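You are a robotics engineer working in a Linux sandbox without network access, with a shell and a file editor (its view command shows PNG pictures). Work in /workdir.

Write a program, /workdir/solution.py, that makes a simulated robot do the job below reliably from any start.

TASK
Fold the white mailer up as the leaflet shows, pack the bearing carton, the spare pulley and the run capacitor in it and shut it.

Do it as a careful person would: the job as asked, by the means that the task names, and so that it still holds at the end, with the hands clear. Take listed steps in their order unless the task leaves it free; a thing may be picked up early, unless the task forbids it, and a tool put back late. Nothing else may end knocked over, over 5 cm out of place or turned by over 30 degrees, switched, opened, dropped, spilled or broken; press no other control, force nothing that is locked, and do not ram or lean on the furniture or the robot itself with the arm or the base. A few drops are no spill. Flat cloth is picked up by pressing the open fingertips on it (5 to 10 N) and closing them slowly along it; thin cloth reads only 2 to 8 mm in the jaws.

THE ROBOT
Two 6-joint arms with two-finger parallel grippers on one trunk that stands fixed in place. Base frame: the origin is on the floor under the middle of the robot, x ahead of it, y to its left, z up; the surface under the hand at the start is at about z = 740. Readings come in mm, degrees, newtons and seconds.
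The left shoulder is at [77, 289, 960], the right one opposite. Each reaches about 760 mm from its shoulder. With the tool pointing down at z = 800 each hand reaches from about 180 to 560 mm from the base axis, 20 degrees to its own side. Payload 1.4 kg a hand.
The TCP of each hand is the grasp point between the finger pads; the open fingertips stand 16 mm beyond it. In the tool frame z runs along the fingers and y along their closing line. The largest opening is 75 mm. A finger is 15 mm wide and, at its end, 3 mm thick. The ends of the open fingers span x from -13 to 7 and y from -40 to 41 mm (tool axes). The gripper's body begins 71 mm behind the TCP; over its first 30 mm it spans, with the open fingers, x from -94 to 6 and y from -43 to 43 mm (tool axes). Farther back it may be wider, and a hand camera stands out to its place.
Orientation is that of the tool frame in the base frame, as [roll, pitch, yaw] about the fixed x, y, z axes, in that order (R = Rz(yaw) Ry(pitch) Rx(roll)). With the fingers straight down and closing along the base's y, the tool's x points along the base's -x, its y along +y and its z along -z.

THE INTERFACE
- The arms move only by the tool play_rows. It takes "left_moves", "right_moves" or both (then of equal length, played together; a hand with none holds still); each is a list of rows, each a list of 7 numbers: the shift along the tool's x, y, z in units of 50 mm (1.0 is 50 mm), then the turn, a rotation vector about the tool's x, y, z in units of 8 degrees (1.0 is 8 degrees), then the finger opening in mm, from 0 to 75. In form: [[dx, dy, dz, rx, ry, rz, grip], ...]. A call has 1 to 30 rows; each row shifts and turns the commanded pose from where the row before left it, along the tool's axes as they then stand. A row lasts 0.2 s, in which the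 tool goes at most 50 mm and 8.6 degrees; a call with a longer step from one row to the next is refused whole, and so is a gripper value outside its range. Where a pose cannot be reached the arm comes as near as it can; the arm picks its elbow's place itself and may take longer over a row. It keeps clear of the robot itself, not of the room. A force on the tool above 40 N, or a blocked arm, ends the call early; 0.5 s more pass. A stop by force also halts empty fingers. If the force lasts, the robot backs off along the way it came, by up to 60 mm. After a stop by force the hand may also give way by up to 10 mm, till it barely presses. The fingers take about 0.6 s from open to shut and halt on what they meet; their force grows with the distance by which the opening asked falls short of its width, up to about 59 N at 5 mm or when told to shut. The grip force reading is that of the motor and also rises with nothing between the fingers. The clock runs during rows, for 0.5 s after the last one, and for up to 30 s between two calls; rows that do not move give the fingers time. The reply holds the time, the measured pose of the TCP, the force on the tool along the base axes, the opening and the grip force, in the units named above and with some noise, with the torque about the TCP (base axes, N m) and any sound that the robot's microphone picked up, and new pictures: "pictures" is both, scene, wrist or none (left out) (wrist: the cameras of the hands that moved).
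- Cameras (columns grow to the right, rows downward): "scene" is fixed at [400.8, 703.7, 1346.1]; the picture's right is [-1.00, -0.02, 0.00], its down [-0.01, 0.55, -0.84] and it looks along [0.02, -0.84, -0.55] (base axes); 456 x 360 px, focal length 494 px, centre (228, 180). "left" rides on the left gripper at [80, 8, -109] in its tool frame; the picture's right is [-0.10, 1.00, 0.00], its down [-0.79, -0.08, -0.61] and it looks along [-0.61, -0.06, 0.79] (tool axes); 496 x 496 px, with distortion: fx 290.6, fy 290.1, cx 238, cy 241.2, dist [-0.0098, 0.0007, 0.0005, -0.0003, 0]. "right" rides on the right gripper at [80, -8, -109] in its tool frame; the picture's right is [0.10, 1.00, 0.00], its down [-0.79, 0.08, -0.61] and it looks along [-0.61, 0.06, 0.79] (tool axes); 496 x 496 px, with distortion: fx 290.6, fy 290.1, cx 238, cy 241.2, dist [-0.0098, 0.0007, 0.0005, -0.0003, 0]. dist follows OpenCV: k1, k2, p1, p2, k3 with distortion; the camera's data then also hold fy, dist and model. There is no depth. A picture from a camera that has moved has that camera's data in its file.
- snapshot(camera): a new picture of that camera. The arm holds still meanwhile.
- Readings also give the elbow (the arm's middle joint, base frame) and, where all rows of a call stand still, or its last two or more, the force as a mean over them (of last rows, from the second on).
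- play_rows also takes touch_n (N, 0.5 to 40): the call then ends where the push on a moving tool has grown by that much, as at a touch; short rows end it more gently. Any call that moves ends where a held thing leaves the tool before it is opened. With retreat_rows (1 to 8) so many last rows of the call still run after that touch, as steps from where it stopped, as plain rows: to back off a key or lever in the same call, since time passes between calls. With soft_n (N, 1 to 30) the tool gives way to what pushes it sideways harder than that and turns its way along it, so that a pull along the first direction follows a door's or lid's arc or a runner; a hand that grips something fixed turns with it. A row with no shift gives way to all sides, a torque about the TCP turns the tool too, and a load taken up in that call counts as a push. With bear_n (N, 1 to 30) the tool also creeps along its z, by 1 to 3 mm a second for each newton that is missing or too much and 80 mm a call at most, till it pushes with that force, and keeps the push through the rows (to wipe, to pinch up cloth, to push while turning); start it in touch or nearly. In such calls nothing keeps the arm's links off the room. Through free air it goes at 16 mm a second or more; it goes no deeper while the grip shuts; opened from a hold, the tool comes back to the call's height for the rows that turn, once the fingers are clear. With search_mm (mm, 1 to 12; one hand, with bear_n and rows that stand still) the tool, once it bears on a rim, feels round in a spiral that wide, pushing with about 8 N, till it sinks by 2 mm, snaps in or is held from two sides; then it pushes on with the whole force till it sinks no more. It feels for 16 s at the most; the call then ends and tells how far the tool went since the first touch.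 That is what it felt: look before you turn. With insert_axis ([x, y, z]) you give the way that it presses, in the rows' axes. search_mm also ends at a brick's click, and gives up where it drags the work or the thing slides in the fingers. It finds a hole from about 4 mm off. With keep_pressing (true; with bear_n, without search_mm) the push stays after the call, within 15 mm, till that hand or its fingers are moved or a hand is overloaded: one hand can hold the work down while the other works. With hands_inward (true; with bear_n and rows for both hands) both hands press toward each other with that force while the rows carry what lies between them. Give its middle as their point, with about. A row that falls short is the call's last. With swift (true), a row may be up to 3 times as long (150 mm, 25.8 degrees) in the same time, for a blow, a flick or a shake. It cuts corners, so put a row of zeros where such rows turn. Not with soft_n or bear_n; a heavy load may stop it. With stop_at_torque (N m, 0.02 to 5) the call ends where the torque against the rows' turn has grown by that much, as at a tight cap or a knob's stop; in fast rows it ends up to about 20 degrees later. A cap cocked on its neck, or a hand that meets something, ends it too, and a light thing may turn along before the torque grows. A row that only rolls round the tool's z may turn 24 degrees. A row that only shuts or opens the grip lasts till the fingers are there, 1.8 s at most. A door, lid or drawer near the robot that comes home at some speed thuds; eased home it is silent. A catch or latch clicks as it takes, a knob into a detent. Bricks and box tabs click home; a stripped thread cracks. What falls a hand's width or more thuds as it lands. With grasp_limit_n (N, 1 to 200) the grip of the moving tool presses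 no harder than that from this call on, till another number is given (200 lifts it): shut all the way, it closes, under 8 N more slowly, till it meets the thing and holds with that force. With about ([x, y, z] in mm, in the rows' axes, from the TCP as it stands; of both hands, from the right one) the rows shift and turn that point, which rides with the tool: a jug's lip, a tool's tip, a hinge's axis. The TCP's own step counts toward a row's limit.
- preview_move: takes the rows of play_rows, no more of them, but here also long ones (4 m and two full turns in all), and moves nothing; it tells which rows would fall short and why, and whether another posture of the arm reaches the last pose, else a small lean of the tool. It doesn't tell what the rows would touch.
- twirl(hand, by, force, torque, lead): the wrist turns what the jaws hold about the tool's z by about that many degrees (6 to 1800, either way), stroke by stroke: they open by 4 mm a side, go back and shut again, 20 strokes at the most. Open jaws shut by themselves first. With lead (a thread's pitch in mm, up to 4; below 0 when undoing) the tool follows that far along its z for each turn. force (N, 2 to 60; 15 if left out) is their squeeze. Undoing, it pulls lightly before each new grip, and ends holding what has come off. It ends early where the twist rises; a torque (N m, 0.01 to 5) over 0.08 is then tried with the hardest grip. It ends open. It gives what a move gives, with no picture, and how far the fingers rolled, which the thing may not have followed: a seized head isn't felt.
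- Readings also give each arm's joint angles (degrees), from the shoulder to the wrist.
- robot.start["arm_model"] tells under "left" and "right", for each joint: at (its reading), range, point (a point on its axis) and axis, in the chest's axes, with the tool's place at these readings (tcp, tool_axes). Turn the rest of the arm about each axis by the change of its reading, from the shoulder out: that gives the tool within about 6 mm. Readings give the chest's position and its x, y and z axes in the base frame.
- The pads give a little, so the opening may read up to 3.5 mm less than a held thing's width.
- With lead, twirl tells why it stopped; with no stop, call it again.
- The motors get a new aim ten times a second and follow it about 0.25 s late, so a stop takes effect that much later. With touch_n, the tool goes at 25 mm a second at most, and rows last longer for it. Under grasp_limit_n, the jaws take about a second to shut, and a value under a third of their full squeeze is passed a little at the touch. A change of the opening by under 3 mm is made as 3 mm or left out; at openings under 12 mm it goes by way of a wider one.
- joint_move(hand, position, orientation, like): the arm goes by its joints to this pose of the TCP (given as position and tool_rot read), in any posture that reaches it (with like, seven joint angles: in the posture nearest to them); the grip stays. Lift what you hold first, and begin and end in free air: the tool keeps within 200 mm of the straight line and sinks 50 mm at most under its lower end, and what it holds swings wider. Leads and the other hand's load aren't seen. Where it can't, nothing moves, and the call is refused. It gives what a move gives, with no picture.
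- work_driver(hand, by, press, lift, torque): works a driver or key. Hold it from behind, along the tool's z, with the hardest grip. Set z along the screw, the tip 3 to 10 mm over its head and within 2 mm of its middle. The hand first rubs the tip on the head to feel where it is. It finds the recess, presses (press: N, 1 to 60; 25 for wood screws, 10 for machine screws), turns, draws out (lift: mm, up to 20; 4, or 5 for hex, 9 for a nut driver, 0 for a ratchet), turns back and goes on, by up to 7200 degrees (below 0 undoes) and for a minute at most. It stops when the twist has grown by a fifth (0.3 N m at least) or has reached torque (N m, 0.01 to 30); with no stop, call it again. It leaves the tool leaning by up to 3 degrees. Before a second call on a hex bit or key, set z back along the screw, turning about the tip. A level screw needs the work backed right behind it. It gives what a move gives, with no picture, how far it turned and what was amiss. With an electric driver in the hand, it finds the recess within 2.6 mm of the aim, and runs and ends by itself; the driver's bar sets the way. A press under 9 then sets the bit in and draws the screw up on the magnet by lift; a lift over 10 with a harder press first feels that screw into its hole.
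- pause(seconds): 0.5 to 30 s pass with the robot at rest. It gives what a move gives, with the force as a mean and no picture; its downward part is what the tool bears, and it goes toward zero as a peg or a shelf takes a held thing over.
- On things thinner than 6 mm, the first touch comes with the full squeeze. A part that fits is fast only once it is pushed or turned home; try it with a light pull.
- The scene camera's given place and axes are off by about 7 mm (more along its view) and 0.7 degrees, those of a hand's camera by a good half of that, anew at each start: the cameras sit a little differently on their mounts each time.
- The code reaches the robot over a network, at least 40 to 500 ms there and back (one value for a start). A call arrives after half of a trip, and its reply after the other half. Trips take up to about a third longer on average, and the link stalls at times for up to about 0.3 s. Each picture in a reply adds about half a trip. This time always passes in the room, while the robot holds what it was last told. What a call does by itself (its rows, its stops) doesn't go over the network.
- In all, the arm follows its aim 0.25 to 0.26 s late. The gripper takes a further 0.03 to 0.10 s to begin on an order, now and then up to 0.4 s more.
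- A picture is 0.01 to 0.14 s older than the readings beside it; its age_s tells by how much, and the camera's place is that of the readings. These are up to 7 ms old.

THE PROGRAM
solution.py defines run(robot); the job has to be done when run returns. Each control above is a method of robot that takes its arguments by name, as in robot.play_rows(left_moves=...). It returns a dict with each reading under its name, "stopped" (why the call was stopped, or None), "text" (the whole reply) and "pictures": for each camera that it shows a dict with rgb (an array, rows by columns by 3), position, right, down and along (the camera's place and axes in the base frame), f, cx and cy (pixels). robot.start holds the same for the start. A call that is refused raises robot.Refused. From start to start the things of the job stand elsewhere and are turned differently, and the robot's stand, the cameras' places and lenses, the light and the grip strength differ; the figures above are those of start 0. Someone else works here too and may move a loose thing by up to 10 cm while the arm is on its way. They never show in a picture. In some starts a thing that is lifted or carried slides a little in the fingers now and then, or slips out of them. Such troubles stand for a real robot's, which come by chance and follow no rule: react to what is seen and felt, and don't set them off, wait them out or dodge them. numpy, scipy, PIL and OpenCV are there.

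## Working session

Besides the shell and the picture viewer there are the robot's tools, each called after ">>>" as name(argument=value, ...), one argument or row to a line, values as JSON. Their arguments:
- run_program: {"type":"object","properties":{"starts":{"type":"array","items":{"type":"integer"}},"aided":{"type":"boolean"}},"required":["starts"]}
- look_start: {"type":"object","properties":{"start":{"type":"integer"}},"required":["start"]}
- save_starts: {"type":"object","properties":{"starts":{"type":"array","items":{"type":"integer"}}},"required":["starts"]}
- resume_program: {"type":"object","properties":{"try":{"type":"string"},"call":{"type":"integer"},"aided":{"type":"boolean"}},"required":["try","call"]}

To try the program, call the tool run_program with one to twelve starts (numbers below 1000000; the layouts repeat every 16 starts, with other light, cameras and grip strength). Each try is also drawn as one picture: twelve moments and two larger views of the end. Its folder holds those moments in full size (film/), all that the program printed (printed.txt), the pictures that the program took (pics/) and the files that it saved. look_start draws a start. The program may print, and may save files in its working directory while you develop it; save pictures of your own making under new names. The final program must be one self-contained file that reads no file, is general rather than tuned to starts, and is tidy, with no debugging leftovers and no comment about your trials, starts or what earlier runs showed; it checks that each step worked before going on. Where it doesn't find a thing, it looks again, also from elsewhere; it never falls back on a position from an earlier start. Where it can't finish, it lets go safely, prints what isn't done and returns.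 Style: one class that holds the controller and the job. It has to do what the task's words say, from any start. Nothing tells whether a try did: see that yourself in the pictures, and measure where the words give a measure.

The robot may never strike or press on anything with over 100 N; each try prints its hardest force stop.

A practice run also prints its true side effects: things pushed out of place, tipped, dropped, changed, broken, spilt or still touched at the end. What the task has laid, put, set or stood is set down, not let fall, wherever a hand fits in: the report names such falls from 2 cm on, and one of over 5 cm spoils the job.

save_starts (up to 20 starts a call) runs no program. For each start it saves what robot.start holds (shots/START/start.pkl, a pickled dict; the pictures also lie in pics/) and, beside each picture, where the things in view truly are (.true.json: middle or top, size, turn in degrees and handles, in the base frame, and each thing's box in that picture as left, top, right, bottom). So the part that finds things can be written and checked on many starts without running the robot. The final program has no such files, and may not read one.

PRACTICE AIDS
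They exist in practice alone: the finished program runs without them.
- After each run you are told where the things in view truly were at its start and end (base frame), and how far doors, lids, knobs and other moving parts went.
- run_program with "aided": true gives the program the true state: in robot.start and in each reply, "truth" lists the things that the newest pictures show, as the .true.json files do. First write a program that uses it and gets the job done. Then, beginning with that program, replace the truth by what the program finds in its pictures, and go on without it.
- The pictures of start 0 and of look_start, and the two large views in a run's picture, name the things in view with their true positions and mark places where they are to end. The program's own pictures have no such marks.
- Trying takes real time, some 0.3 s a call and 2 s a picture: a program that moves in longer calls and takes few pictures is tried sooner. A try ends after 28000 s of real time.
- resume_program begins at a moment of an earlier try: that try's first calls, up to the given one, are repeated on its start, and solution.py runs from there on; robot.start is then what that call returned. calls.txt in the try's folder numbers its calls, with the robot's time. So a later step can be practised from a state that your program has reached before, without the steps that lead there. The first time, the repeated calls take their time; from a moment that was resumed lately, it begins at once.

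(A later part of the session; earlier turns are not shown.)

```bash
cd /workdir && cat p/base.py
```

```text
"""Fold the white mailer, pack the three parts in it and shut it.

Lengths are in mm, angles in degrees, forces in N.  The mailer's own frame has its origin in the
middle of the floor panel, X to the right, Y towards the lid and Z up.
"""
import re
from collections import namedtuple
from copy import copy
from functools import lru_cache, partial
from types import SimpleNamespace

import cv2
import numpy as np
from scipy.ndimage import map_coordinates
from scipy.optimize import least_squares
from scipy.spatial.distance import cdist
from scipy.spatial.transform import Rotation

HANDS = ('left', 'right')
OTHER = {'left': 'right', 'right': 'left'}
SIDE = {'left': -1, 'right': 1}
TABLE = 740.0
CARD = 3.0
EX, EY, UP = np.eye(3)
ZERO = np.zeros(3)


# ---------------------------------------------------------------- rotations

def cos(a):
    return np.cos(np.radians(a))


def sin(a):
    return np.sin(np.radians(a))


def unit(v):
    return np.asarray(v, float) / np.linalg.norm(v)


def cross(a, b):
    return np.array([a[1] * b[2] - a[2] * b[1], a[2] * b[0] - a[0] * b[2], a[0] * b[1] - a[1] * b[0]])


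def turn(vector):
    """Matrix of a rotation vector."""
    return cv2.Rodrigues(np.radians(np.asarray(vector, float)))[0]


def turn_of(R):
    """Rotation vector of a matrix."""
    return Rotation.from_matrix(R).as_rotvec(degrees=True)


def axes(along, across):
    """Tool axes with the fingers pointing one way and closing as near as may be along another."""
    z = unit(along)
    y = unit(across - z * (across @ z))
    return np.array([cross(y, z), y, z]).T


def wrap(a):
    return (a + 180) % 360 - 180


# ---------------------------------------------------------------- arms

SHOULDER = {'left': np.array([60, 300, 960.0]), 'right': np.array([60, -300, 960.0])}
PLANK = np.array([60, 0, 875]), np.eye(3), np.array([120, 410, 22])
JOINT_LOW = np.array([-148, -88, -75, -88, -88, -118.0])
JOINT_HIGH = np.array([148, 118, 85, 88, 88, 118.0])
STIFFNESS = np.array([65, 75, 60, 13, 11, 8.0])  # N m / rad
FLANGE = np.array([[0, 0, 1.0], [0, 1, 0], [-1, 0, 0]])
WRIST_TO_TCP = np.array([44, 0, 166.3])
TIP = np.array([-3, 0, 16.0])
CAMERA = np.array([80, 0, -109.0])
OPEN = 75.0

# How an arm differs from its readings: camera shift (3) and turn (3), joint offsets (6),
# shift (3) and tilt (2) of the arm's foot, sag of two wrist joints (2).
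ERROR_MEAN = np.r_[np.zeros(17), 0.8, 1.7]
ERROR_SPREAD = np.array([2, 2, 2.5, .5, .5, .5, 1.5, 1, 1, 4, 2, 2, 15, 15, 10, .7, .7, .3, .4])
# The postures in which these errors show: lean ahead, lean to the left, roll.
SURVEY = ((20, 0, -90), (10, 25, -55), (35, -25, -35), (0, 0, 0), (10, -25, 45), (35, 20, 60), (20, 0, 90))

Chain = namedtuple('Chain', 'p R shoulder elbow forearm wrist pitch_axis wrist_axis')


def chain(hand, q):
    """Forward kinematics."""
    yaw = turn(UP * q[0])
    side = yaw[:, 1]
    shoulder = SHOULDER[hand] + 20 * yaw[:, 0]
    elbow = shoulder + yaw @ turn(EY * q[1]) @ (0, 0, 264)
    forearm = elbow + yaw @ turn(EY * (q[1] + q[2])) @ (245, 0, 60)
    R = yaw @ turn(EY * (q[1] + q[2] + q[3]))
    wrist = forearm + 74 * R[:, 0]
    tool = R @ turn(UP * q[4]) @ turn(EX * q[5]) @ FLANGE
    return Chain(wrist + tool @ WRIST_TO_TCP, tool, shoulder, elbow, forearm, wrist, side, R[:, 2])


def joints(hand, p, R):
    """Inverse kinematics: the joint angles, and the mm by which the arm could stretch farther."""
    w = p - R @ WRIST_TO_TCP - SHOULDER[hand]
    yaw = np.degrees(np.arctan2(w[1], w[0]))
    M = turn(-UP * yaw) @ R @ FLANGE.T
    pitch = np.arctan2(-M[2, 0], M[0, 0])
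    if pitch < -np.pi / 2:
        pitch += 2 * np.pi
    r = np.hypot(w[0], w[1]) - 20 - 74 * np.cos(pitch)
    z = w[2] + 74 * np.sin(pitch)
    upper, lower, span = 264.0, 252.24, np.hypot(r, z)
    bend = np.arccos(min(1, max(-1, (span ** 2 - upper ** 2 - lower ** 2) / (2 * upper * lower))))
    q1 = np.degrees(np.arctan2(r, z) - np.arctan2(lower * np.sin(bend), upper + lower * np.cos(bend)))
    q2 = np.degrees(bend) - 76.24
    q4 = np.degrees(np.arcsin(min(1, max(-1, M[1, 0]))))
    q5 = np.degrees(np.arctan2(-M[1, 2], M[1, 1]))
    return np.array([yaw, q1, q2, np.degrees(pitch) - q1 - q2, q4, q5]), 512 - span


def give(hand, q, force, at):
    """Joint angles by which the aim must lead for the tool point `at` to push with a force."""
    c = chain(hand, q)
    point = c.p + c.R @ at
    hinges = ((UP, SHOULDER[hand]), (c.pitch_axis, c.shoulder), (c.pitch_axis, c.elbow), (c.pitch_axis, c.forearm),
              (c.wrist_axis, c.wrist), (c.R[:, 2], c.wrist))
    return np.degrees([cross(axis, point - on) @ force / 1000 for axis, on in hinges] / STIFFNESS)


def joint_errors(hand, q, error):
    """Offsets of the joints, with the sag of the wrist under the hand's weight."""
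    c = chain(hand, q)
    centre = c.wrist + c.R @ (5, 0, 75)
    pitch = cross(0.7 * (centre - c.forearm) + 0.6 * (c.wrist - c.forearm), -UP) @ c.pitch_axis
    side = cross(0.7 * (centre - c.wrist), -UP) @ c.wrist_axis
    return error[6:12] + 9.81e-3 * np.array([0, 0, 0, error[17] * pitch, error[18] * side, 0])


def true_pose(hand, q, error):
    """Where the tool truly is at these joint readings."""
    c = chain(hand, q + joint_errors(hand, q, error))
    foot, tilt = SHOULDER[hand] - 40 * UP, turn((error[15], error[16], 0))
    return tilt @ (c.p - foot) + foot + error[12:15], tilt @ c.R


def reading_for(hand, p, R, error):
    """The joint readings at which the tool truly is at a pose, and the stretch that is left."""
    foot, tilt = SHOULDER[hand] - 40 * UP, turn((error[15], error[16], 0))
    q, stretch = joints(hand, tilt.T @ (p - foot - error[12:15]) + foot, tilt.T @ R)
    return q - joint_errors(hand, q - error[6:12], error), stretch


def camera_pose(hand, q, error, mount):
    """Where a hand's camera truly is; `mount` is its given place and axes in the tool frame."""
    p, R = true_pose(hand, q, error)
    return p + R @ (mount[0] + error[:3]), R @ mount[1] @ turn(error[3:6])


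def reach(point):
    """The distance from the nearer shoulder."""
    return min(np.linalg.norm(point - shoulder) for shoulder in SHOULDER.values())


def finger_balls():
    """One finger as balls (x, y, z, radius) in the tool frame, its pad at y = 0."""
    balls = []
    for height, count in ((2, 2), (9, 3), (18, 3), (29, 4), (42, 4), (57, 4)):
        r = 1.5 + 0.177 * height
        balls += [(x, r, 16 - height, r) for x in np.linspace(7 - r, r - 13 - height, count)]
    return np.array(balls)


FINGER = finger_balls()
NOTHING = np.zeros((0, 4))
FINGERS = 2 * len(FINGER)
HAND = np.array([(x, y, -87, 19) for x in (-76, -44, -12) for y in (-25, 0, 25)]
                + [(-44, 0, -118, 33), (-44, 0, -145, 33), (*CAMERA, 19), (50, 0, -114, 12), (20, 0, -118, 14)])


def arm_balls(hand, p, R, grip):
    """The whole arm as balls (x, y, z, radius): fingers, hand, wrist, forearm."""
    c = chain(hand, joints(hand, p, R)[0])
    finger = FINGER + (0, grip / 2, 0, 0)
    tool = np.vstack([finger, finger * (1, -1, 1, 1), HAND])
    tool[:, :3] = tool[:, :3] @ R.T + p
    links = [(*c.wrist, 36), (*c.wrist + 62 * c.wrist_axis, 34), (*(c.wrist + c.forearm) / 2, 36), (*c.forearm, 38)]
    links += [(*(c.forearm + (c.elbow - c.forearm) * t), 36) for t in (0.2, 0.4, 0.6, 0.8, 1)]
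    return np.vstack([tool, links])


def body_balls(hand, q):
    """The upper arm, and its half of the plank that it stands on, as balls."""
    c = chain(hand, q)
    upper = [(*(c.shoulder + (c.elbow - c.shoulder) * t), 45) for t in np.arange(-0.2, 1.1, 0.15)]
    return np.array(upper + [(x, -SIDE[hand] * y, 875, 30) for x in range(-40, 161, 40) for y in range(20, 400, 37)])


# ---------------------------------------------------------------- the mailer

Panel = namedtuple('Panel', 'parent hinge out outline')


def blank():
    """The panels as they lie in the flat blank: parent, a point of the crease, the way out, outline."""
    def rectangle(x0, x1, y0, y1):
        return [(x0, y0), (x1, y0), (x1, y1), (x0, y1)]

    corner = [(77.6, 237), (77.6, 273), (74.8, 283.5), (67, 291.3), (56.5, 294.2)]
    panels = {
        'floor': (None, (0, 0), (0, 0), rectangle(-93.3, 93.3, -59, 59)),
        'front': ('floor', (0, -59), (0, -1), rectangle(-90, 90, -121.6, -59)),
        'back': ('floor', (0, 59), (0, 1), rectangle(-90, 90, 59, 121.9)),
        'lid': ('back', (0, 121.9), (0, 1), rectangle(-82, 82, 121.9, 237)),
        'tuck': ('lid', (0, 237), (0, 1), corner + [(-x, y) for x, y in corner[::-1]]),
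    }
    ear = [(90, 62), (144.5, 66), (144.5, 104.5), (119.7, 118), (90, 120.2)]
    wing = [(82, 124.5), (96, 128.2), (106.5, 135), (117.5, 146), (126.2, 157.7), (136.1, 173.5), (136.1, 211.8), (82, 231)]
    for side, s in SIDE.items():
        for name, parent, x, outline in (
                ('front ear', 'front', 90, [(x, -y) for x, y in ear]),
                ('back ear', 'back', 90, ear),
                ('outer', 'floor', 93.3, rectangle(93.3, 156.3, -60.3, 60.3)),
                ('top', f'{side} outer', 156.3, rectangle(156.3, 163.1, -56.4, 56.4)),
                ('inner', f'{side} top', 163.1, [(163.1, -56.2), (224, -53.2), (224, 53.2), (163.1, 56.2)]),
                ('wing', 'lid', 82, wing)):
            panels[f'{side} {name}'] = (parent, (s * x, 0), (s, 0), [(s * x, y) for x, y in outline])
    result = {}
    for name, (parent, hinge, out, outline) in panels.items():
        outline = np.array(outline, float)
        if cv2.contourArea(outline.astype('f4'), True) < 0:
            outline = outline[::-1]
        result[name] = Panel(parent, np.r_[hinge, 0.0], np.r_[out, 0.0], outline)
    return result


def borders(outline, count=10):
    """A convex outline as lines (nx, ny, offset) with the outside positive."""
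    step = np.roll(outline, -1, 0) - outline
    normal = step[:, ::-1] * (1, -1) / np.linalg.norm(step, axis=1)[:, None]
    return np.resize(np.c_[normal, -np.sum(normal * outline, 1)], (count, 3))


PANELS = blank()
INDEX = {name: i for i, name in enumerate(PANELS)}
BORDERS = np.array([borders(panel.outline) for panel in PANELS.values()])
# A shape is the mailer's place on the table, its tilt (right side up), whether it has tipped onto its back (0 or 1)
# and the angle of each crease.
SIDE_PARTS = ('outer', 'top', 'inner', 'front ear', 'back ear')
PLACE, CREASES = ('x', 'y', 'yaw'), tuple(PANELS)[1:]
FLAT = dict.fromkeys([*PLACE, 'tilt', 'tipped', *CREASES], 0.0)


@lru_cache(512)
def _frames(values):
    shape = dict(zip(FLAT, values))
    yaw, tilt, tip = turn(UP * shape['yaw']), turn(-EY * shape['tilt']), turn(-EX * shape['back'] * shape['tipped'])
    side, back = -EX * 93.3 * np.sign(shape['tilt']), PANELS['back'].hinge
    Rs = [yaw @ tilt @ tip]
    ts = [yaw @ (side - tilt @ side + back - tip @ back) + (shape['x'], shape['y'], TABLE + CARD / 2)]
    for name, panel in list(PANELS.items())[1:]:
        R, t = Rs[INDEX[panel.parent]], ts[INDEX[panel.parent]]
        fold = turn(cross(panel.out, UP) * shape[name])
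        Rs.append(R @ fold)
        ts.append(t + R @ (panel.hinge - fold @ panel.hinge))
    return np.array(Rs), np.array(ts)


def frames(shape):
    """For all panels, the turns and shifts that take blank coordinates to the base frame."""
    return _frames(tuple(shape[name] for name in FLAT))


def frame(shape, name):
    Rs, ts = frames(shape)
    return Rs[INDEX[name]], ts[INDEX[name]]


def panel_gaps(shape, points):
    """Distances (panels by points) from the card."""
    Rs, ts = frames(shape)
    local = (points[None] - ts[:, None]) @ Rs
    outside = (local[..., :2] @ BORDERS[..., :2].transpose(0, 2, 1) + BORDERS[:, None, :, 2]).max(2)
    return np.hypot(np.maximum(outside, 0), local[..., 2]) - CARD / 2


def block_gaps(points, centre, R, half):
    """Signed distances from a block."""
    d = np.abs((points - centre) @ R) - half
    return np.linalg.norm(np.maximum(d, 0), axis=1) + np.minimum(d.max(1), 0)


# The parts: half their size with and without what stands out, their place in the mailer, the turns at which
# the jaws may take them, whether they are round, and how much blue and white print tell for or against them.
Part = namedtuple('Part', 'half body slot turns round blue printed')
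PARTS = {'bearing carton': Part(np.array([25, 25, 9]), np.array([25, 25, 9]), (-34, -14), range(0, 360, 90), False, 1, 0),
         'spare pulley': Part(np.array([24, 24, 9.5]), np.array([24, 24, 9.5]), (18, 27), range(0, 360, 45), True, -1, -1),
         'run capacitor': Part(np.array([24, 22, 10]), np.array([24, 16, 10]), (33, -25), (0, 180), False, -1, 1)}

# A stage of the work: the mailer's place that suits the arms best (its mirror image is as good), by how much that may
# be missed, how x follows yaw and yaw follows y, the spot that the fingers need, and how far out the wrist goes.
Stage = namedtuple('Stage', 'place slack skew spot wrist')
FRONT = Stage((360, -150, -135), (25, 120, 100), (0, 0), (0, -125), 0)
EARS = Stage((366, -170, -138), (17, 90, 11), (0, 0.22), (170, 85), 200)
WALLS = Stage((392, -150, -97), (25, 50, 8), (-2.5, 0), (255, 0), 385)
LID = Stage((398, -130, -97), (25, 35, 9), (0, 0), (90, 0), 280)

# A waypoint: true pose of the TCP, opening, the force to push with, the tool point that pushes,
# how the mailer's shape then differs from the present one, and what else the fingers may touch there.
Key = namedtuple('Key', 'p R grip force at change touch', defaults=[()])

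# A move with free values: `make(flip, *values)` gives its waypoints, each range is (lowest, liked best, highest),
# `touch` names what the fingers may touch, and `hints` are values that were found good before.
Move = namedtuple('Move', 'hand make ranges touch flips hints', defaults=[(), (1, -1), ()])


def key_at(point, R, grip, force=ZERO, at=TIP, change=None):
    """The waypoint that puts the tool point `at` on a point."""
    return Key(point - R @ at, R, grip, force, np.asarray(at, float), change or {})


def backed(key, distance=0.0, up=0.0):
    """The waypoint drawn back along the fingers and raised, pushing on nothing."""
    return key._replace(p=key.p - key.R[:, 2] * distance + UP * up, force=ZERO)


def between(keys, step, angle=5, force=3, grip=8):
    """Waypoints in small steps from the first key on through the others."""
    path = []
    for a, b in zip(keys, keys[1:]):
        w = turn_of(a.R.T @ b.R)
        count = int(np.ceil(max(1, np.linalg.norm(b.p - a.p) / step, np.linalg.norm(w) / angle,
                                np.linalg.norm(b.force - a.force) / force, abs(b.grip - a.grip) / grip)))
        for t in np.arange(1, count + 1) / count:
            path.append(b._replace(p=a.p + (b.p - a.p) * t, R=a.R @ turn(w * t), grip=a.grip + (b.grip - a.grip) * t,
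                                   force=a.force + (b.force - a.force) * t))
    return path
```

```bash
cd /workdir && cat p/ctl.py
```

```text
class Stuck(Exception):
    """A step could not be done."""


class MailerJob:
    """The controller of both arms and the job that they do."""

    def __init__(self, robot):
        self.robot = robot
        self.reply = robot.start
        self.random = np.random.default_rng(0)
        self.error = {hand: ERROR_MEAN.copy() for hand in HANDS}
        self.command = {hand: self.read_pose(hand) for hand in HANDS}
        self.key = {hand: self.here(hand, OPEN) for hand in HANDS}
        self.squeezing = dict.fromkeys(HANDS, False)
        self.clicks = 0
        self.mount = {}
        for hand in HANDS:
            (p, R), picture = self.read_pose(hand), robot.start['pictures'][hand]
            self.mount[hand] = (picture['position'] - p) @ R, R.T @ camera_axes(picture)
        self.scene = robot.start['pictures']['scene']['position'], camera_axes(robot.start['pictures']['scene'])
        self.tint = dict.fromkeys([*HANDS, 'scene'], 0.03)
        self.shape, self.doubt = dict(FLAT), dict.fromkeys(FLAT, 0.0)
        self.room, self.blocks = None, {}
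        self.watching, self.seen_from = dict.fromkeys(HANDS), dict.fromkeys(HANDS)
        self.latched, self.packed, self.cramped = [], [], []

    # ------------------------------------------------------------ readings

    def read_pose(self, hand):
        R = Rotation.from_euler('xyz', self.reply[f'{hand}_tool_rot'], degrees=True).as_matrix()
        return np.array(self.reply[f'{hand}_position'], float), R

    def read_joints(self, hand):
        return joints(hand, *self.read_pose(hand))[0]

    def here(self, hand, grip=None):
        """Where the hand truly is, as a waypoint."""
        p, R = true_pose(hand, self.read_joints(hand), self.error[hand])
        return Key(p, R, self.key[hand].grip if grip is None else grip, ZERO, TIP, {})

    def gap(self, hand):
        return self.reply[f'{hand}_finger_gap']

    def place(self):
        return {name: self.shape[name] for name in PLACE}

    def spot(self):
        return np.array([self.shape[name] for name in PLACE])

    def shaped(self, change):
        return {**self.shape, **change}

    def on(self, panel, point, change={}):
        """A point of a panel, given as in the flat blank, in the base frame."""
        R, t = frame(self.shaped(change), panel)
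        return R @ point + t

    # ------------------------------------------------------------ moving

    def aim(self, hand, key):
        """The joint angles to command for a waypoint, and the degrees of room that the joints have left."""
        rest, stretch = reading_for(hand, key.p, key.R, self.error[hand])
        q = rest + give(hand, rest, key.force, key.at) if key.force.any() else rest
        aimed = chain(hand, q)
        body = (block_gaps(np.array([aimed.p + aimed.R @ CAMERA, aimed.wrist, aimed.forearm]), *PLANK) - (34, 58, 58)).min()
        room = min((np.minimum(q, rest) - JOINT_LOW).min(), (JOINT_HIGH - np.maximum(q, rest)).min())
        return np.clip(q, JOINT_LOW, JOINT_HIGH), min(room, stretch / 2, (q[2] + 68) / 2, body / 2)

    def rows(self, hand, path):
        """Rows for play_rows along a path, and the waypoint that each one heads for."""
        rows, heads = [], []
        p, R = self.command[hand]
        for i, key in enumerate(path):
            goal = chain(hand, self.aim(hand, key)[0])
            w = turn_of(R.T @ goal.R)
            count = int(np.ceil(max(1, np.linalg.norm(goal.p - p) / 48, np.linalg.norm(w) / 8.4)))
            shift, w = (goal.p - p) / count, w / count
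            grip = 0 if self.squeezing[hand] else np.clip(key.grip, 0, OPEN)
            for _ in range(count):
                rows.append([float(v) for v in (*(R.T @ shift / 50), *(w / 8), grip)])
                p, R = p + shift, R @ turn(w)
                heads.append((i, p, R))
        return rows, heads

    def call(self, control, **arguments):
        try:
            self.reply = {**self.reply, **getattr(self.robot, control)(**arguments)}
        except self.robot.Refused as refusal:
            raise Stuck(f'{control} was refused: {refusal}') from None
        self.clicks += sum(heard.count('click') for heard in re.findall('heard:.*', self.reply['text']))

    def anchor(self, hand):
        """Give the arm an aim that is known exactly: the pose that it has."""
        self.command[hand] = self.read_pose(hand)
        self.key[hand] = self.here(hand)
        try:
            self.call('joint_move', hand=hand, position=self.reply[f'{hand}_position'],
                      orientation=self.reply[f'{hand}_tool_rot'], like=self.reply[f'{hand}_joint angles'])
        except Stuck:
            pass

    def recover(self, hand):
        """A stop makes both arms drop their aims; take them up again, and let the other hand push as before."""
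        other, key = OTHER[hand], self.key[OTHER[hand]]
        self.anchor(hand)
        self.command[other] = self.read_pose(other)
        if key.force.any():
            rows, heads = self.rows(other, between([self.here(other), key], 8))
            self.call('play_rows', **{f'{other}_moves': rows[:30]})
            self.command[other] = self.read_pose(other) if self.reply['stopped'] else heads[:30][-1][1:]

    def play(self, hand, path, again=0, **options):
        """Follow a path, going on `again` times after a stop, and then passing over what is out of reach.

        Returns False where a force or the arm's reach ended it.
        """
        rows, heads = self.rows(hand, path)
        self.watching[hand] = None
        for first in range(0, len(rows), 30):
            part = heads[first:first + 30]
            self.call('play_rows', **{f'{hand}_moves': rows[first:first + 30]}, **options)
            self.key[hand], self.command[hand] = path[part[-1][0]], part[-1][1:]
            text = self.reply['text']
            if self.reply['stopped'] or 'out of reach' in text:
                self.recover(hand)
                row = re.search(r'(?:in|can:) row (\d+)', text)
                again -= 0.2 if 'left the tool' in text else 1
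                if not row or again <= -1:
                    return False
                rest = path[part[min(int(row[1]), len(part)) - 1][0]:]
                return self.play(hand, rest[3 * ('out of reach' in text):] or rest[-1:], again, **options)
        return True

    def move(self, hand, keys, step=8, hold=0, **options):
        """Go through waypoints in straight lines, and stay for some rows at the last."""
        path = between([self.key[hand], *keys], step)
        return self.play(hand, path + path[-1:] * hold, **options)

    def squeeze(self, hand, force):
        """Shut the jaws and keep them squeezing; returns the opening at which they halt."""
        self.squeezing[hand] = True
        self.play(hand, [self.key[hand]], grasp_limit_n=force)
        self.play(hand, [self.key[hand]] * 2)
        self.key[hand] = self.key[hand]._replace(grip=self.gap(hand))
        return self.gap(hand)

    def let_go(self, hand, keys, **options):
        """Stop squeezing, and go through waypoints."""
        self.squeezing[hand] = False
        return self.move(hand, keys, again=2, **options)

    # ------------------------------------------------------------ planning

    def arm(self, hand):
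        return arm_balls(hand, self.key[hand].p, self.key[hand].R, self.key[hand].grip)

    def clearance(self, hand, key, other, touch=()):
        """The least gap between the arm and anything that it is not meant to touch; `other` is the other arm."""
        balls = arm_balls(hand, key.p, key.R, key.grip)
        if self.squeezing[hand] and key.grip > 30:
            balls = np.vstack([balls, (*key.p + 10 * key.R[:, 2], 34)])
        points, radii = balls[:, :3], balls[:, 3]
        card = panel_gaps(self.shaped(key.change), points) - radii
        table = points[:, 2] - radii - TABLE
        touch = (*touch, *key.touch)
        for name in touch:
            if name == 'table' or name in INDEX:
                (table if name == 'table' else card[INDEX[name]])[:FINGERS] = 99
        gaps = [card.min(), table.min(), (block_gaps(points, *PLANK) - radii).min() - 8]
        gaps += [(block_gaps(points, *block) - radii).min() for name, block in self.blocks.items() if name not in touch]
        return min(*gaps, (cdist(points, other[:, :3]) - radii[:, None] - other[:, 3]).min(initial=999) - 25)

    def plan(self, move, tries=90, other=NOTHING):
        """The best free values of a move: their cost, the room that they leave, and the values themselves."""
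        hand, (low, liked, high) = move.hand, np.array(move.ranges, float).T

        def judge(flip, values):
            keys = move.make(flip, *values)
            rooms = np.array([self.aim(hand, key)[1] for key in keys])
            gaps = np.array([self.clearance(hand, key, other, move.touch) for key in keys])
            cost = np.sum(np.maximum(7 - rooms, 0) ** 2) + np.sum(np.maximum(12 - gaps, 0) ** 2) / 4
            cost += 8 * np.sum(np.maximum(2 - rooms, 0) ** 2 + np.maximum(2 - gaps, 0) ** 2)
            cost += 30 * np.sum(((values - liked) / (high - low + 1e-9)) ** 2)
            return cost, min(rooms.min(), gaps.min() + 4), (flip, *values)

        def improved(best, spreads):
            for spread in spreads:
                if best[0] > 1:
                    flip, *values = best[2]
                    step = self.random.normal(0, spread, len(low)) * (high - low) * (self.random.random(len(low)) < 0.7)
                    best = min(best, judge(flip, np.clip(values + step, low, high)))
            return best

        found = [judge(flip, liked) for flip in move.flips] + [judge(hint[0], np.array(hint[1:])) for hint in move.hints]
        if min(found)[0] > 1:
            found = [improved(best, np.geomspace(0.6, 0.2, tries // 3)) for best in sorted(found)[:4]]
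        return improved(min(found), np.geomspace(0.25, 0.02, tries))

    def choose(self, move, avoid=NOTHING):
        """The best values of a move, clear of the other arm; raises Stuck where none leave room."""
        other = np.vstack([self.arm(OTHER[move.hand]), avoid])
        best = self.plan(move, other=other)
        if best[1] < 2:
            best = min(best, self.plan(move, 300, other))
        if best[1] < 0:
            if move.touch:
                self.cramped.append((move, self.spot()))
            raise Stuck(f'the {move.hand} hand has no room')
        return best[2]

    def easiest(self, build):
        """For the hand that can do a move more easily: the cost, the room, and the move with its best values."""
        (cost, room, values), move = min((self.plan(move, 45), move) for move in map(build, HANDS))
        return cost, room, move._replace(hints=[values])

    def make_way(self, move):
        """Take the other hand out of the way of a move."""
        values = move.hints[0] if move.hints else self.plan(move, 45)[2]
        self.watch(OTHER[move.hand], np.vstack([arm_balls(move.hand, *key[:3])[FINGERS:] for key in move.make(*values)]))
        return move._replace(hints=[values])

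    def easier(self, build):
        return self.make_way(self.easiest(build)[2])

    def route(self, hand, goal):
        """A path through free air to a waypoint, by the joints."""
        def key_of(q):
            return goal._replace(force=ZERO, change={}, touch=(), **dict(zip('pR', true_pose(hand, q, self.error[hand]))))

        def line(a, b, step):
            count = int(np.abs((b - a) * (1.3, 1.3, 1, .7, .6, .4)).max() / step) + 1
            return [a + (b - a) * t for t in np.arange(1, count + 1) / count]

        other = self.arm(OTHER[hand])
        ends = [self.aim(hand, key._replace(force=ZERO))[0] for key in (self.key[hand], goal)]
        tight = [self.clearance(hand, key_of(q), other) - 2 for q in ends]

        def free(a, b):
            for q in line(a, b, 2.5):
                need = min(15, *(gap + np.abs(q - end).max() * 0.7 for gap, end in zip(tight, ends)))
                if self.clearance(hand, key_of(q), other) < need:
                    return False
            return True

        trees = [[(ends[0],)], [(ends[1],)]]
        nodes = ends if free(*ends) else None
        for attempt in range(600):
            if nodes is not None:
                break
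            grown, far = trees[attempt % 2], trees[1 - attempt % 2]
            branch = grown[self.random.integers(len(grown))]
            step = self.random.normal(0, 1, 6) * (12, 12, 12, 18, 18, 25) + (0, -8, -4, 4, 0, 0) + (far[0][0] - branch[-1]) * 0.2
            q = np.clip(branch[-1] + step, JOINT_LOW + (60, 30, 12, 6, 20, 6), JOINT_HIGH - (60, 6, 6, 6, 20, 6))
            if free(branch[-1], q):
                grown.append((*branch, q))
                near = min(far, key=lambda other: np.abs(other[-1] - q).sum())
                if free(q, near[-1]):
                    nodes = [*grown[-1], *near[::-1]][::1 - 2 * (attempt % 2)]
        if nodes is None:
            raise Stuck(f'the {hand} hand finds no free way')
        path, i = [], 0
        while i < len(nodes) - 1:
            j = next(j for j in range(len(nodes) - 1, i, -1) if j == i + 1 or free(nodes[i], nodes[j]))
            path += [key_of(q) for q in line(nodes[i], nodes[j], 3.5)]
            i = j
        return path

    def travel(self, hand, goal):
        for _ in range(3):
            if self.play(hand, self.route(hand, goal)):
                return
            self.move(hand, [backed(self.key[hand], 15, 15)])
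        raise Stuck(f'the {hand} arm is stopped on its way')
```

```bash
cd /workdir && sed -n 1,380p p/job.py
```

```text
    # ------------------------------------------------------------ folding a flap that lies on the table

    def pinch_key(self, flap, flips, spot, pitch, r, z, roll, grip, press=0.0, share=0.0):
        """The jaws astride a crease: the inner fingertip r beyond it and z over the table, rolled inward.

        That finger presses the parent panel down; the outer one bears a share of the force.
        """
        panel = PANELS[flap]
        R, t = frame(self.shape, 'floor')
        (flip, side), out = flips, R @ panel.out
        crease = R @ (panel.hinge + side * spot * np.abs(cross(panel.out, UP))) + t - UP * CARD / 2
        tool = turn(cross(out, UP) * roll) @ axes(-UP, flip * out) @ turn(EY * pitch)
        tip = np.array([-3 - 7 * np.clip(pitch / 5, -1, 1), -flip * (grip / 2 + 3 * np.clip(roll / 10, 0, 1)), 16])
        key = key_at(crease + out * r + UP * z, tool, grip, -UP * press, tip)
        return key._replace(at=tip * (1, 1 - 2 * share, 1))

    def pinching(self, hand, flap):
        def make(flip, spot, pitch):
            return [self.pinch_key(flap, flip, spot, pitch, *pose) for pose in (
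                (-20, 75, 2, OPEN), (-10, 3, -2, OPEN, 20), (-15, 3, 48, 55, 20), (-55, 3, 2, OPEN, 20), (-55, 3, 48, 12, 20))]

        spots = (28, 35, 60) if flap == 'front' else (78, 85, 92)
        flips = [(flip, side) for flip in (1, -1) for side in (1, -1)[:1 + (flap == 'front')]]
        return Move(hand, make, [spots, (-25, 0, 25)], ('table', *PANELS), flips)

    def prise(self, hand, key, length, angle):
        """Pinch a low flap's edge against the anchored finger and roll the hand, which bends it up."""
        edge, height = length * cos(angle) + 1.5 * sin(angle), length * sin(angle)
        anchor, start, top = OPEN - edge - 4.5, np.interp(angle, (5, 15), (-2.3, 2)), 20 if angle < 3 else 48
        self.move(hand, [key(-anchor, height + 25, start, OPEN), key(-anchor, 4, start, OPEN),
                         key(-anchor, 3, start, OPEN, 20, 0.125 * (angle < 7))], hold=1)
        gap = self.squeeze(hand, 14)
        if gap > edge - 8:
            anchor, rise = max(gap - edge, 0), height - gap * sin(start)
            gaps = np.arange(5, gap + 0.1, 0.5)

            def rolled(a):
                reach = np.hypot(gaps * cos(a) - rise * sin(a) - anchor, gaps * sin(a) + rise * cos(a))
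                return key(-anchor, 3, a, gaps[np.abs(reach - length).argmin()], 20)

            self.move(hand, [rolled(a) for a in (*np.linspace(start, top, 7)[1:], top, *np.linspace(top, min(top, 25), 4))])
            start = 20
        self.let_go(hand, [key(-anchor, 3, start, OPEN, 20), key(-anchor, 6, start / 2, OPEN), key(-20, 75, 2, OPEN)])

    def close_over(self, hand, key, length, angle, goal):
        """With one finger anchored, draw a raised flap up and over with the other."""
        anchor, top = min(OPEN - length * cos(angle) - 1.5 * sin(angle) - 4, length + 3), 48
        goal = min(goal, 90 + top + np.degrees(np.arcsin(min(1, (anchor * cos(top) - 3) / length))) if anchor > 25 else 128)
        self.move(hand, [key(-anchor, length * sin(angle) + 20, 2, OPEN), key(-anchor, 4, 2, OPEN),
                         key(-anchor, 3, 2, OPEN, 20)], hold=1)
        keys = []
        for a in np.linspace(angle, goal, 14)[1:]:
            roll = np.clip(a - max(angle, 45), 2, top)
            b = a - roll
            beyond = length * cos(b) + 1.5 * sin(b) if b < 90 else (1.5 + anchor * sin(roll) * cos(b)) / sin(b)
            keys.append(key(-anchor, 3, roll, min(OPEN, anchor * cos(roll) + beyond + 1.5 * sin(roll)), 20))
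        self.move(hand, keys, hold=2, grasp_limit_n=20)
        self.let_go(hand, [key(-anchor, 3, top - 10, max(45, keys[-1].grip), 20), key(-anchor, 3, 10, OPEN, 20),
                           key(-anchor, 6, 2, OPEN), key(-anchor, 75, 2, OPEN), key(-20, 75, 2, OPEN)])

    def fold_lying(self, flap):
        """Bend a flap whose parent lies on the table farther up."""
        if flap != 'front':
            self.settle(EARS)
        elif self.easiest(lambda hand: self.pinching(hand, flap))[1] < 3:
            self.settle(FRONT)
        panel, move = PANELS[flap], self.easier(lambda hand: self.pinching(hand, flap))
        length = ((panel.outline - panel.hinge[:2]) @ panel.out[:2]).max()
        key, angle = partial(self.pinch_key, flap, *self.approach(move, flap)), max(self.shape[flap], 0)
        self.expect({flap: angle + 12 if angle < 27 else min(angle + 25, 82)}, 15)
        if angle < 27:
            self.prise(move.hand, key, length, angle)
        else:
            self.close_over(move.hand, key, length, angle, 163)
        self.observe(move.hand, flap)

    # ------------------------------------------------------------ holding the card by its faces

    def grip_key(self, panel, point, come, flip, grip, change={}, force=ZERO):
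        """The fingertips on both faces of a panel; `come` is the side that they come from, as an angle in the blank."""
        R, t = frame(self.shaped(change), panel)
        return key_at(R @ (*point, 0) + t, axes(-R @ (cos(come), sin(come), 0), flip * R[:, 2]), grip, force, TIP, change)

    def take(self, move, *needed, thickness=CARD):
        """Shut the jaws on a panel at a move's second waypoint; returns the waypoints from that one on."""
        first, *keys = move.make(*self.approach(move, *needed))
        self.expect({}, 0)
        self.move(move.hand, [keys[0]._replace(grip=first.grip, force=ZERO)], hold=1)
        if not max(0.8, thickness - 4) < self.squeeze(move.hand, 200) < thickness + 3:
            raise Stuck(f'the {move.hand} hand did not catch the card')
        return keys

    def leave(self, hand, opening=40):
        """Let a panel go and draw the hand back."""
        key = self.key[hand]._replace(grip=opening, force=ZERO)
        self.let_go(hand, [self.key[hand]._replace(force=ZERO), key, key, backed(key, 55)], step=15)
        self.expect({}, 0)

    def overbending(self, hand):
        def make(flip, spot, slant, depth, ahead):
            keys = [self.grip_key('front', (spot, depth - 121.6), slant - 90, flip, 3, {'front': a}, -UP * push)
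                    for a, push in np.linspace((self.shape['front'] + ahead, 1), (160, 3), 8)]
            aside = keys[0].R[:, 1] * flip * max(0, 63 * sin(ahead) - 27)
            astride = keys[0]._replace(p=keys[0].p - aside, grip=OPEN, force=ZERO, change={})
            return [backed(astride, 50), astride, *keys]

        return Move(hand, make, [(-60, 0, 60), (-50, 0, 50), (20, 30, 32), (0, 5, 42)], ('front',))

    def raise_front(self):
        """Prise the front wall up; once the fingers fit round it, overbend it so that it springs back upright."""
        _, room, move = self.easiest(self.overbending) if self.shape['front'] > 19 else (0, 0, None)
        if room < 2:
            if self.shape['front'] < 60:
                return self.fold_lying('front')
            self.settle(EARS)
            move = self.easiest(self.overbending)[2]
        move = self.make_way(move)
        hand, (_, astride, *keys) = move.hand, move.make(*self.approach(move, 'front'))
        self.expect({'front': 75, 'left front ear': -5, 'right front ear': -5, **self.place()}, 15)
        self.move(hand, [astride], hold=1)
        self.move(hand, keys[:1], grasp_limit_n=200)
        if not 0.8 < self.squeeze(hand, 200) < 9:
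            raise Stuck('the front wall was not caught')
        self.move(hand, keys[1:], hold=2)
        self.move(hand, [key for key in keys[::-1] if key.change['front'] > 78])
        self.leave(hand)
        self.observe(hand, 'front')

    def lifting(self, hand, goals):
        s, ear = SIDE[hand], f'{hand} back ear'

        def make(flip, slant, end, goal):
            start = self.shape['back'] * (1 - self.shape['tipped']), self.shape[ear], 3
            keys = [self.grip_key(ear, (s * (120 - slant / 12), 82 + slant / 6), 90 - s * (90 - slant), flip, 3,
                                  {'back': a, ear: e, 'tipped': 0}, -UP * push)
                    for a, e, push in np.linspace(start, (goal, end, 4), 7)]
            return [backed(keys[0], 55)._replace(grip=48, change={}), *keys]

        return Move(hand, make, [(-20, 0.8 * self.shape['back'] + 10, 80), (76, 86, 90), goals], (ear,))

    def tilt_back(self):
        """Turn the back wall up by one of its folded ears, so far that the lid's weight does not tip the mailer over."""
        self.settle(EARS)
        if self.shape['back'] <= 34 or self.shape['tipped']:
            self.bend_back(self.easier(self.tilting))

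    def tilting(self, hand):
        return self.lifting(hand, (70 if self.shape['back'] < 20 else 88, 95, 95))

    def bend_back(self, move):
        hand, keys = move.hand, self.take(move, *move.touch)
        self.move(hand, keys[1:], hold=2)
        self.move(hand, [key for key in keys[::-1] if key.change['back'] > 0.45 * keys[-1].change['back']], again=2)
        self.expect({**keys[-1].change, 'back': 40}, 12)
        self.leave(hand)
        self.expect({'back': 36, **self.place()}, 14)
        self.observe(hand, 'back', *move.touch)

    def raise_back(self, hand):
        """Turn the tilted back wall upright by its ear, and keep holding it."""
        keys = self.take(self.make_way(self.lifting(hand, (90, 90, 90))), 'back', f'{hand} back ear')
        self.move(hand, keys[1:], hold=2)
        self.expect(keys[-1].change, 6)
        self.steady(hand)

    def holding_front(self, hand):
        s = SIDE[hand]

        def make(flip, spot, slant):
            first, held = (self.grip_key('front', (s * spot, -97), s * slant - 90, flip, *rest)
                           for rest in ((48,), (3, {'front': 86}, -UP * 8)))
            return [backed(first, 55), first, held]

        return Move(hand, make, [(20, 55, 65), (-10, 25, 50)], ('front',))

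    def steady(self, hand, press=8.0, **change):
        """With the hand that holds the mailer, press it down, and tilt it or lean its back wall."""
        key, (R0, t0), (R1, t1) = self.key[hand], frame(self.shape, 'back'), frame(self.shaped(change), 'back')
        self.move(hand, [key._replace(p=R1 @ R0.T @ (key.p - t0) + t1, R=R1 @ R0.T @ key.R, force=-UP * press)], hold=1)
        self.shape.update(change)

    def sliding(self, hand, place):
        def make(flip, spot, slant):
            keys = [self.grip_key('front', (spot, -97), slant - 90, flip, 3, dict(zip(PLACE, p), front=self.shape['front'] + 2))
                    for p in np.linspace(self.spot(), place, 5)]
            return [backed(keys[0], 55)._replace(grip=48), *keys]

        return Move(hand, make, [(-60, 0, 60), (-45, 0, 45)], ('front',))

    def slide(self, place):
        """Slide the mailer to another place by its front wall or, where that does not stand, with a fingertip on it."""
        if self.shape['front'] < 60 or self.shape['tipped']:
            panel = 'back' if self.shape['tipped'] else 'floor'
            goal = self.on(panel, (*PANELS[panel].outline.mean(0), CARD / 2), dict(zip(PLACE, place)))
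            hand = self.draw_along(self.easier(lambda hand: self.dragging(hand, panel, goal)))
        else:
            move = self.easier(lambda hand: self.sliding(hand, place))
            hand = move.hand
            self.move(hand, self.take(move, 'front')[1:], step=10, hold=2)
            self.leave(hand)
        self.expect(dict(zip(PLACE, place)), 12)
        self.observe(hand)

    def way_gaps(self, stage, places, points):
        """Gaps (places by points) that the mailer leaves on its way to each place, and there the fingers beside it."""
        cells = grid(UP * (TABLE + 8), np.eye(3), 400, 5)
        card = panel_gaps(self.shaped(dict.fromkeys(PLACE, 0.0)), cells.reshape(-1, 3)).min(0).reshape(cells.shape[:2])
        busy = np.minimum(card, np.hypot(np.abs(cells[..., 0]) - stage.spot[0], cells[..., 1] - stage.spot[1]) - 25)
        gaps = []
        for t in np.linspace(1, 0.125, 8):
            x, y, yaw = (t * places + (1 - t) * self.spot()).T[..., None]
            local = (points @ (1, 1j, 0) - x - 1j * y) * np.exp(-1j * np.radians(yaw))
            gaps.append(look_up(card if t < 1 else busy, np.stack([local.real, local.imag], -1) / 5 + 80, 999) + 8 * (t < 1))
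        return np.min(gaps, 0)

    def work_place(self, stage):
        """The best place for a stage of the work, which may be the present one, and the parts that are in the way."""
        room, here = self.room, self.spot()
        places = np.vstack([here, np.mgrid[300:450:8, -330:300:15, -168:-40:4].reshape(3, -1).T])
        if self.shape['front'] < 60 or self.shape['tipped']:
            places[:, 2] = here[2]
        misses = np.array([places, places * (1, -1, -1) - (0, 0, 180)]) - stage.place
        misses[..., [0, 2]] -= misses[..., [2, 1]] * stage.skew
        cost = np.sum((misses / stage.slack) ** 2, 2).min(0)
        cost[1:] += 2.5 + np.linalg.norm((places[1:] - here) * (1, 1, 3), axis=1) / 250

        def in_room(points):
            spots = places[:, :2] @ (1, 1j) + np.exp(1j * np.radians(places[:, 2])) * (np.array(points) @ (1, 1j))[:, None]
            spots = (spots - room.origin @ (1, 1j, 0)) / (room.R[:, 0] @ (1, 1j, 0))
            return spots.real, spots.imag

        Rs, ts = frames(self.shaped(dict.fromkeys(PLACE, 0.0)))
        corners = np.vstack([panel.outline @ R[:, :2].T + t for R, t, panel in zip(Rs, ts, PANELS.values())])
        corners = corners[cv2.convexHull(corners[:, :2].astype('f4'), returnPoints=False).ravel()]
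        x, y = in_room(corners[:, :2])
        y = y - 0.2 * (corners[:, 2:] - TABLE)
        x[:, 0] = y[:, 0] = 0
        wrist = in_room([(stage.wrist, 0)])
        beyond = [x - room.right, np.minimum(y - room.back - 2, np.maximum(x - room.board + 20, y - room.back - 150)),
                  room.front - in_room(PANELS['floor'].outline)[1], (wrist[0] + 45 - room.right) / 2, (wrist[1] + 35 - room.back) / 2]
        cost += sum(np.maximum(distance.max(0) / 4, 0) ** 2 for distance in beyond)
        parts = [part for part in PARTS if part in self.blocks]
        hit = self.way_gaps(stage, places, np.reshape([self.blocks[part][0] for part in parts], (-1, 3))) < 40
        cost += 3 * hit.sum(1)

        def shun(place):
            cost[np.linalg.norm((places - place) * (1, 1, 2.5), axis=1) < 20] += 15

        for _, place in self.cramped:
            shun(place)
        for _ in range(25):
            place, in_way = places[cost.argmin()], [part for part, hits in zip(parts, hit[cost.argmin()]) if hits]
            if self.suits(place, in_way):
                break
            shun(place)
        return place, in_way

    def suits(self, place, cleared):
        """Whether the moves that have lacked room would have it at a place, once some parts are out of the way."""
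        shape, blocks = self.shape, self.blocks
        self.shape, self.blocks = self.shaped(dict(zip(PLACE, place))), {name: blocks[name] for name in blocks if name not in cleared}
        moves = [move for move, _ in self.cramped if all(name in self.blocks for name in move.touch if name in PARTS)]
        roomy = all(self.plan(move, 45)[1] > 2 for move in moves[-2:])
        self.shape, self.blocks = shape, blocks
        return roomy

    def settle(self, stage):
        """See to it that the mailer lies level where the hands can do a stage of the work, with no part in their way."""
        for _ in range(8):
            self.search()
            place, in_way = self.work_place(stage)
            _, room, move = self.easiest(self.tilting) if self.shape['tipped'] else (0, 0, None)
            if room > 1:
                self.bend_back(self.make_way(move))
            elif not self.clear_way(stage, place, in_way):
                if np.allclose(place, self.spot()):
                    return
                self.slide(place)

    def clear_way(self, stage, place, in_way):
        """Draw a part out of the mailer's way or, while the lid is still flat, a far one nearer; returns whether one was."""
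        reaches = {part: reach(self.blocks[part][0]) for part in PARTS if part in self.blocks}
        for part in sorted(reaches, key=reaches.get):
            if part in in_way or (stage is EARS and self.shape['back'] < 10 and reaches[part] > 645):
                spots = [spot for spot in self.free_spots(part, stage, place) if part in in_way or reach(spot) < reaches[part] - 30]
                if any(self.drag(part, spot, 0) for spot in spots[:3]):
                    return True
        return False

    # ------------------------------------------------------------ ears, wings and side walls

    def sweeping(self, hand, flap):
        panel, wing = PANELS[flap], 'wing' in flap
        heights, leans, reach = ((178, 192, 205), (20, 55, 90), 175) if wing else ((-100, -92, -85), (-20, 10, 70), 150)

        def make(flip, height, lean, nod):
            R, t = frame(self.shape, panel.parent)
            out, inward, up = R @ panel.out, R[:, 2], R[:, 1] * np.sign(height)
            hinge = R @ (panel.hinge + EY * height) + t
            tool = axes(inward * sin(nod) - (up * cos(lean) + out * sin(lean)) * cos(nod), flip * inward)

            def key(angle, radius, grip, push):
                force = (inward * cos(angle) - out * sin(angle)) * push
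                return key_at(hinge + (out * cos(angle) + inward * sin(angle)) * radius, tool, grip, force,
                              TIP + EY * flip * grip / 2, {flap: max(self.shape[flap], angle + 10)})

            start = np.clip(self.shape[flap], -35, 70) - 42
            keys = [key(a, 40, OPEN, np.clip(a / 80, 0, 1.3)) for a in np.linspace(start, 118, 7)]
            shut, wide = key(reach, 36, 36 * sin(reach) + 6, 0)._replace(touch=(panel.parent,)), key(125, 42, OPEN, 0)
            return [backed(keys[0], 50), *keys, shut, wide, backed(wide, 60)._replace(change={flap: 95})]

        return Move(hand, make, [heights, leans, (-25, 0, 25)], (flap,))

    def fold_round(self, hand, flap):
        """While the other hand holds its parent, sweep a standing flap round with one finger and squeeze it flat."""
        holder = OTHER[hand]
        keys = self.take(self.make_way(self.holding_lid(holder, 0) if 'wing' in flap else self.holding_front(holder)))
        self.move(holder, keys[1:], hold=1)
        self.expect(keys[-1].change, 4)
        self.observe(hand)
        move = self.sweeping(hand, flap)
        first, *keys, wide, last = move.make(*self.choose(move))
        self.travel(hand, first)
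        self.expect({flap: 85}, 30)
        self.move(hand, keys, hold=3, grasp_limit_n=200)
        self.move(hand, [wide, last])
        self.leave(holder)
        self.watch(hand)
        self.observe(holder, flap)

    def rolling(self, hand):
        s, (outer, top, inner, *ears) = SIDE[hand], (f'{hand} {part}' for part in SIDE_PARTS)

        def bent(wall, bend):
            return {outer: wall, top: bend / 2, inner: bend / 2, **dict.fromkeys(ears, 90)}

        def make(flip, spot, low_lean, low_pitch, pitch):
            floor, centre = frame(self.shape, 'floor')

            def key(point, lean, nod, grip, change, force=ZERO):
                tool = axes(floor @ (-s * sin(lean) * cos(nod), sin(nod), -cos(lean) * cos(nod)),
                            floor @ (flip * s * cos(lean), 0, -flip * sin(lean)))
                return key_at(point, tool, grip, force, TIP - EY * flip * (grip / 2 + 1.5), change)

            keys = [key(floor @ (s * x, spot, z) + centre, low_lean, low_pitch, 0, {'tilt': s * 8})
                    for x, z in ((255, 25), (238, 8), (204, 8))]
            for wall, bend, push in ((25, 10, 0.5), (50, 20, 1), (85, 20, 2)):
                R, t = frame(self.shaped(bent(wall, bend)), inner)
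                keys.append(key(R @ (s * 203, spot, -3) + t, low_lean, low_pitch, 0, bent(wall, bend), R[:, 2] * push))
            for x, z, low, bend, push in ((66, 88, 38, 35, 3), (52, 72, 34, 80, 3), (64, 62, 34, 95, 6), (52, 52, 32, 110, 4),
                                          (62, 36, 30, 140, 4), (71, 25, 25, 160, 3)):
                lean = np.degrees(np.arctan2(z - low, 95 - x))
                keys.append(key(floor @ (s * x, spot, z) + centre, lean, pitch + (low_pitch - pitch) * lean / 60,
                                np.hypot(z - low, 95 - x) - 1.5, bent(90, bend), -UP * push - floor[:, 0] * s * 2 * (lean > 0)))
            keys += [key(floor @ (s * x, spot, z) + centre, 0, pitch, grip, bent(90, 180), -UP * push)
                     for x, z, grip, push in ((83.5, 25, 10, 2), (83.5, 25, 10, 10), (72, 25, 34, 0), (60, 90, 60, 0))]
            return keys + [key(floor @ (s * 72, spot, z) + centre, 55, low_pitch, 0, bent(90, 180), -UP * push)
                           for z, push in ((88, 0), (63, 13))]

        spots = (-20, 0, 20) if self.latched else (24, 34, 40)
        return Move(hand, make, [spots, (40, 52, 65), (-10, 20, 50), (0, 28, 55)], (outer, top, inner, 'table', *ears))

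    def roll_side(self, hand):
        """While the other hand holds the mailer, get a finger under a side flap, and push it up and over the ears.

        The first time, the back wall leans back meanwhile, so that the flap does not jam under the edge of its ear,
        and the finger pushes near the back, in line with the holding hand, so that the mailer does not swing round.
        """
        s, holder, move = SIDE[hand], OTHER[hand], self.rolling(hand)
        self.observe(hand)
        keys, upright = move.make(*self.choose(move)), self.shape['back']
        self.travel(hand, keys[0])
        self.expect({f'{hand} outer': 45, f'{hand} top': 25, f'{hand} inner': 25}, 30)
        self.steady(holder, 3, tilt=s * 8, back=upright - 6 * (not self.latched))
        self.move(hand, keys[1:3], again=1)
        self.steady(holder, tilt=0.0)
        self.move(hand, keys[3:6], step=5, grasp_limit_n=200)
        outward = frame(self.shape, 'floor')[0][:, 0] * s
        for _ in range(3):
```

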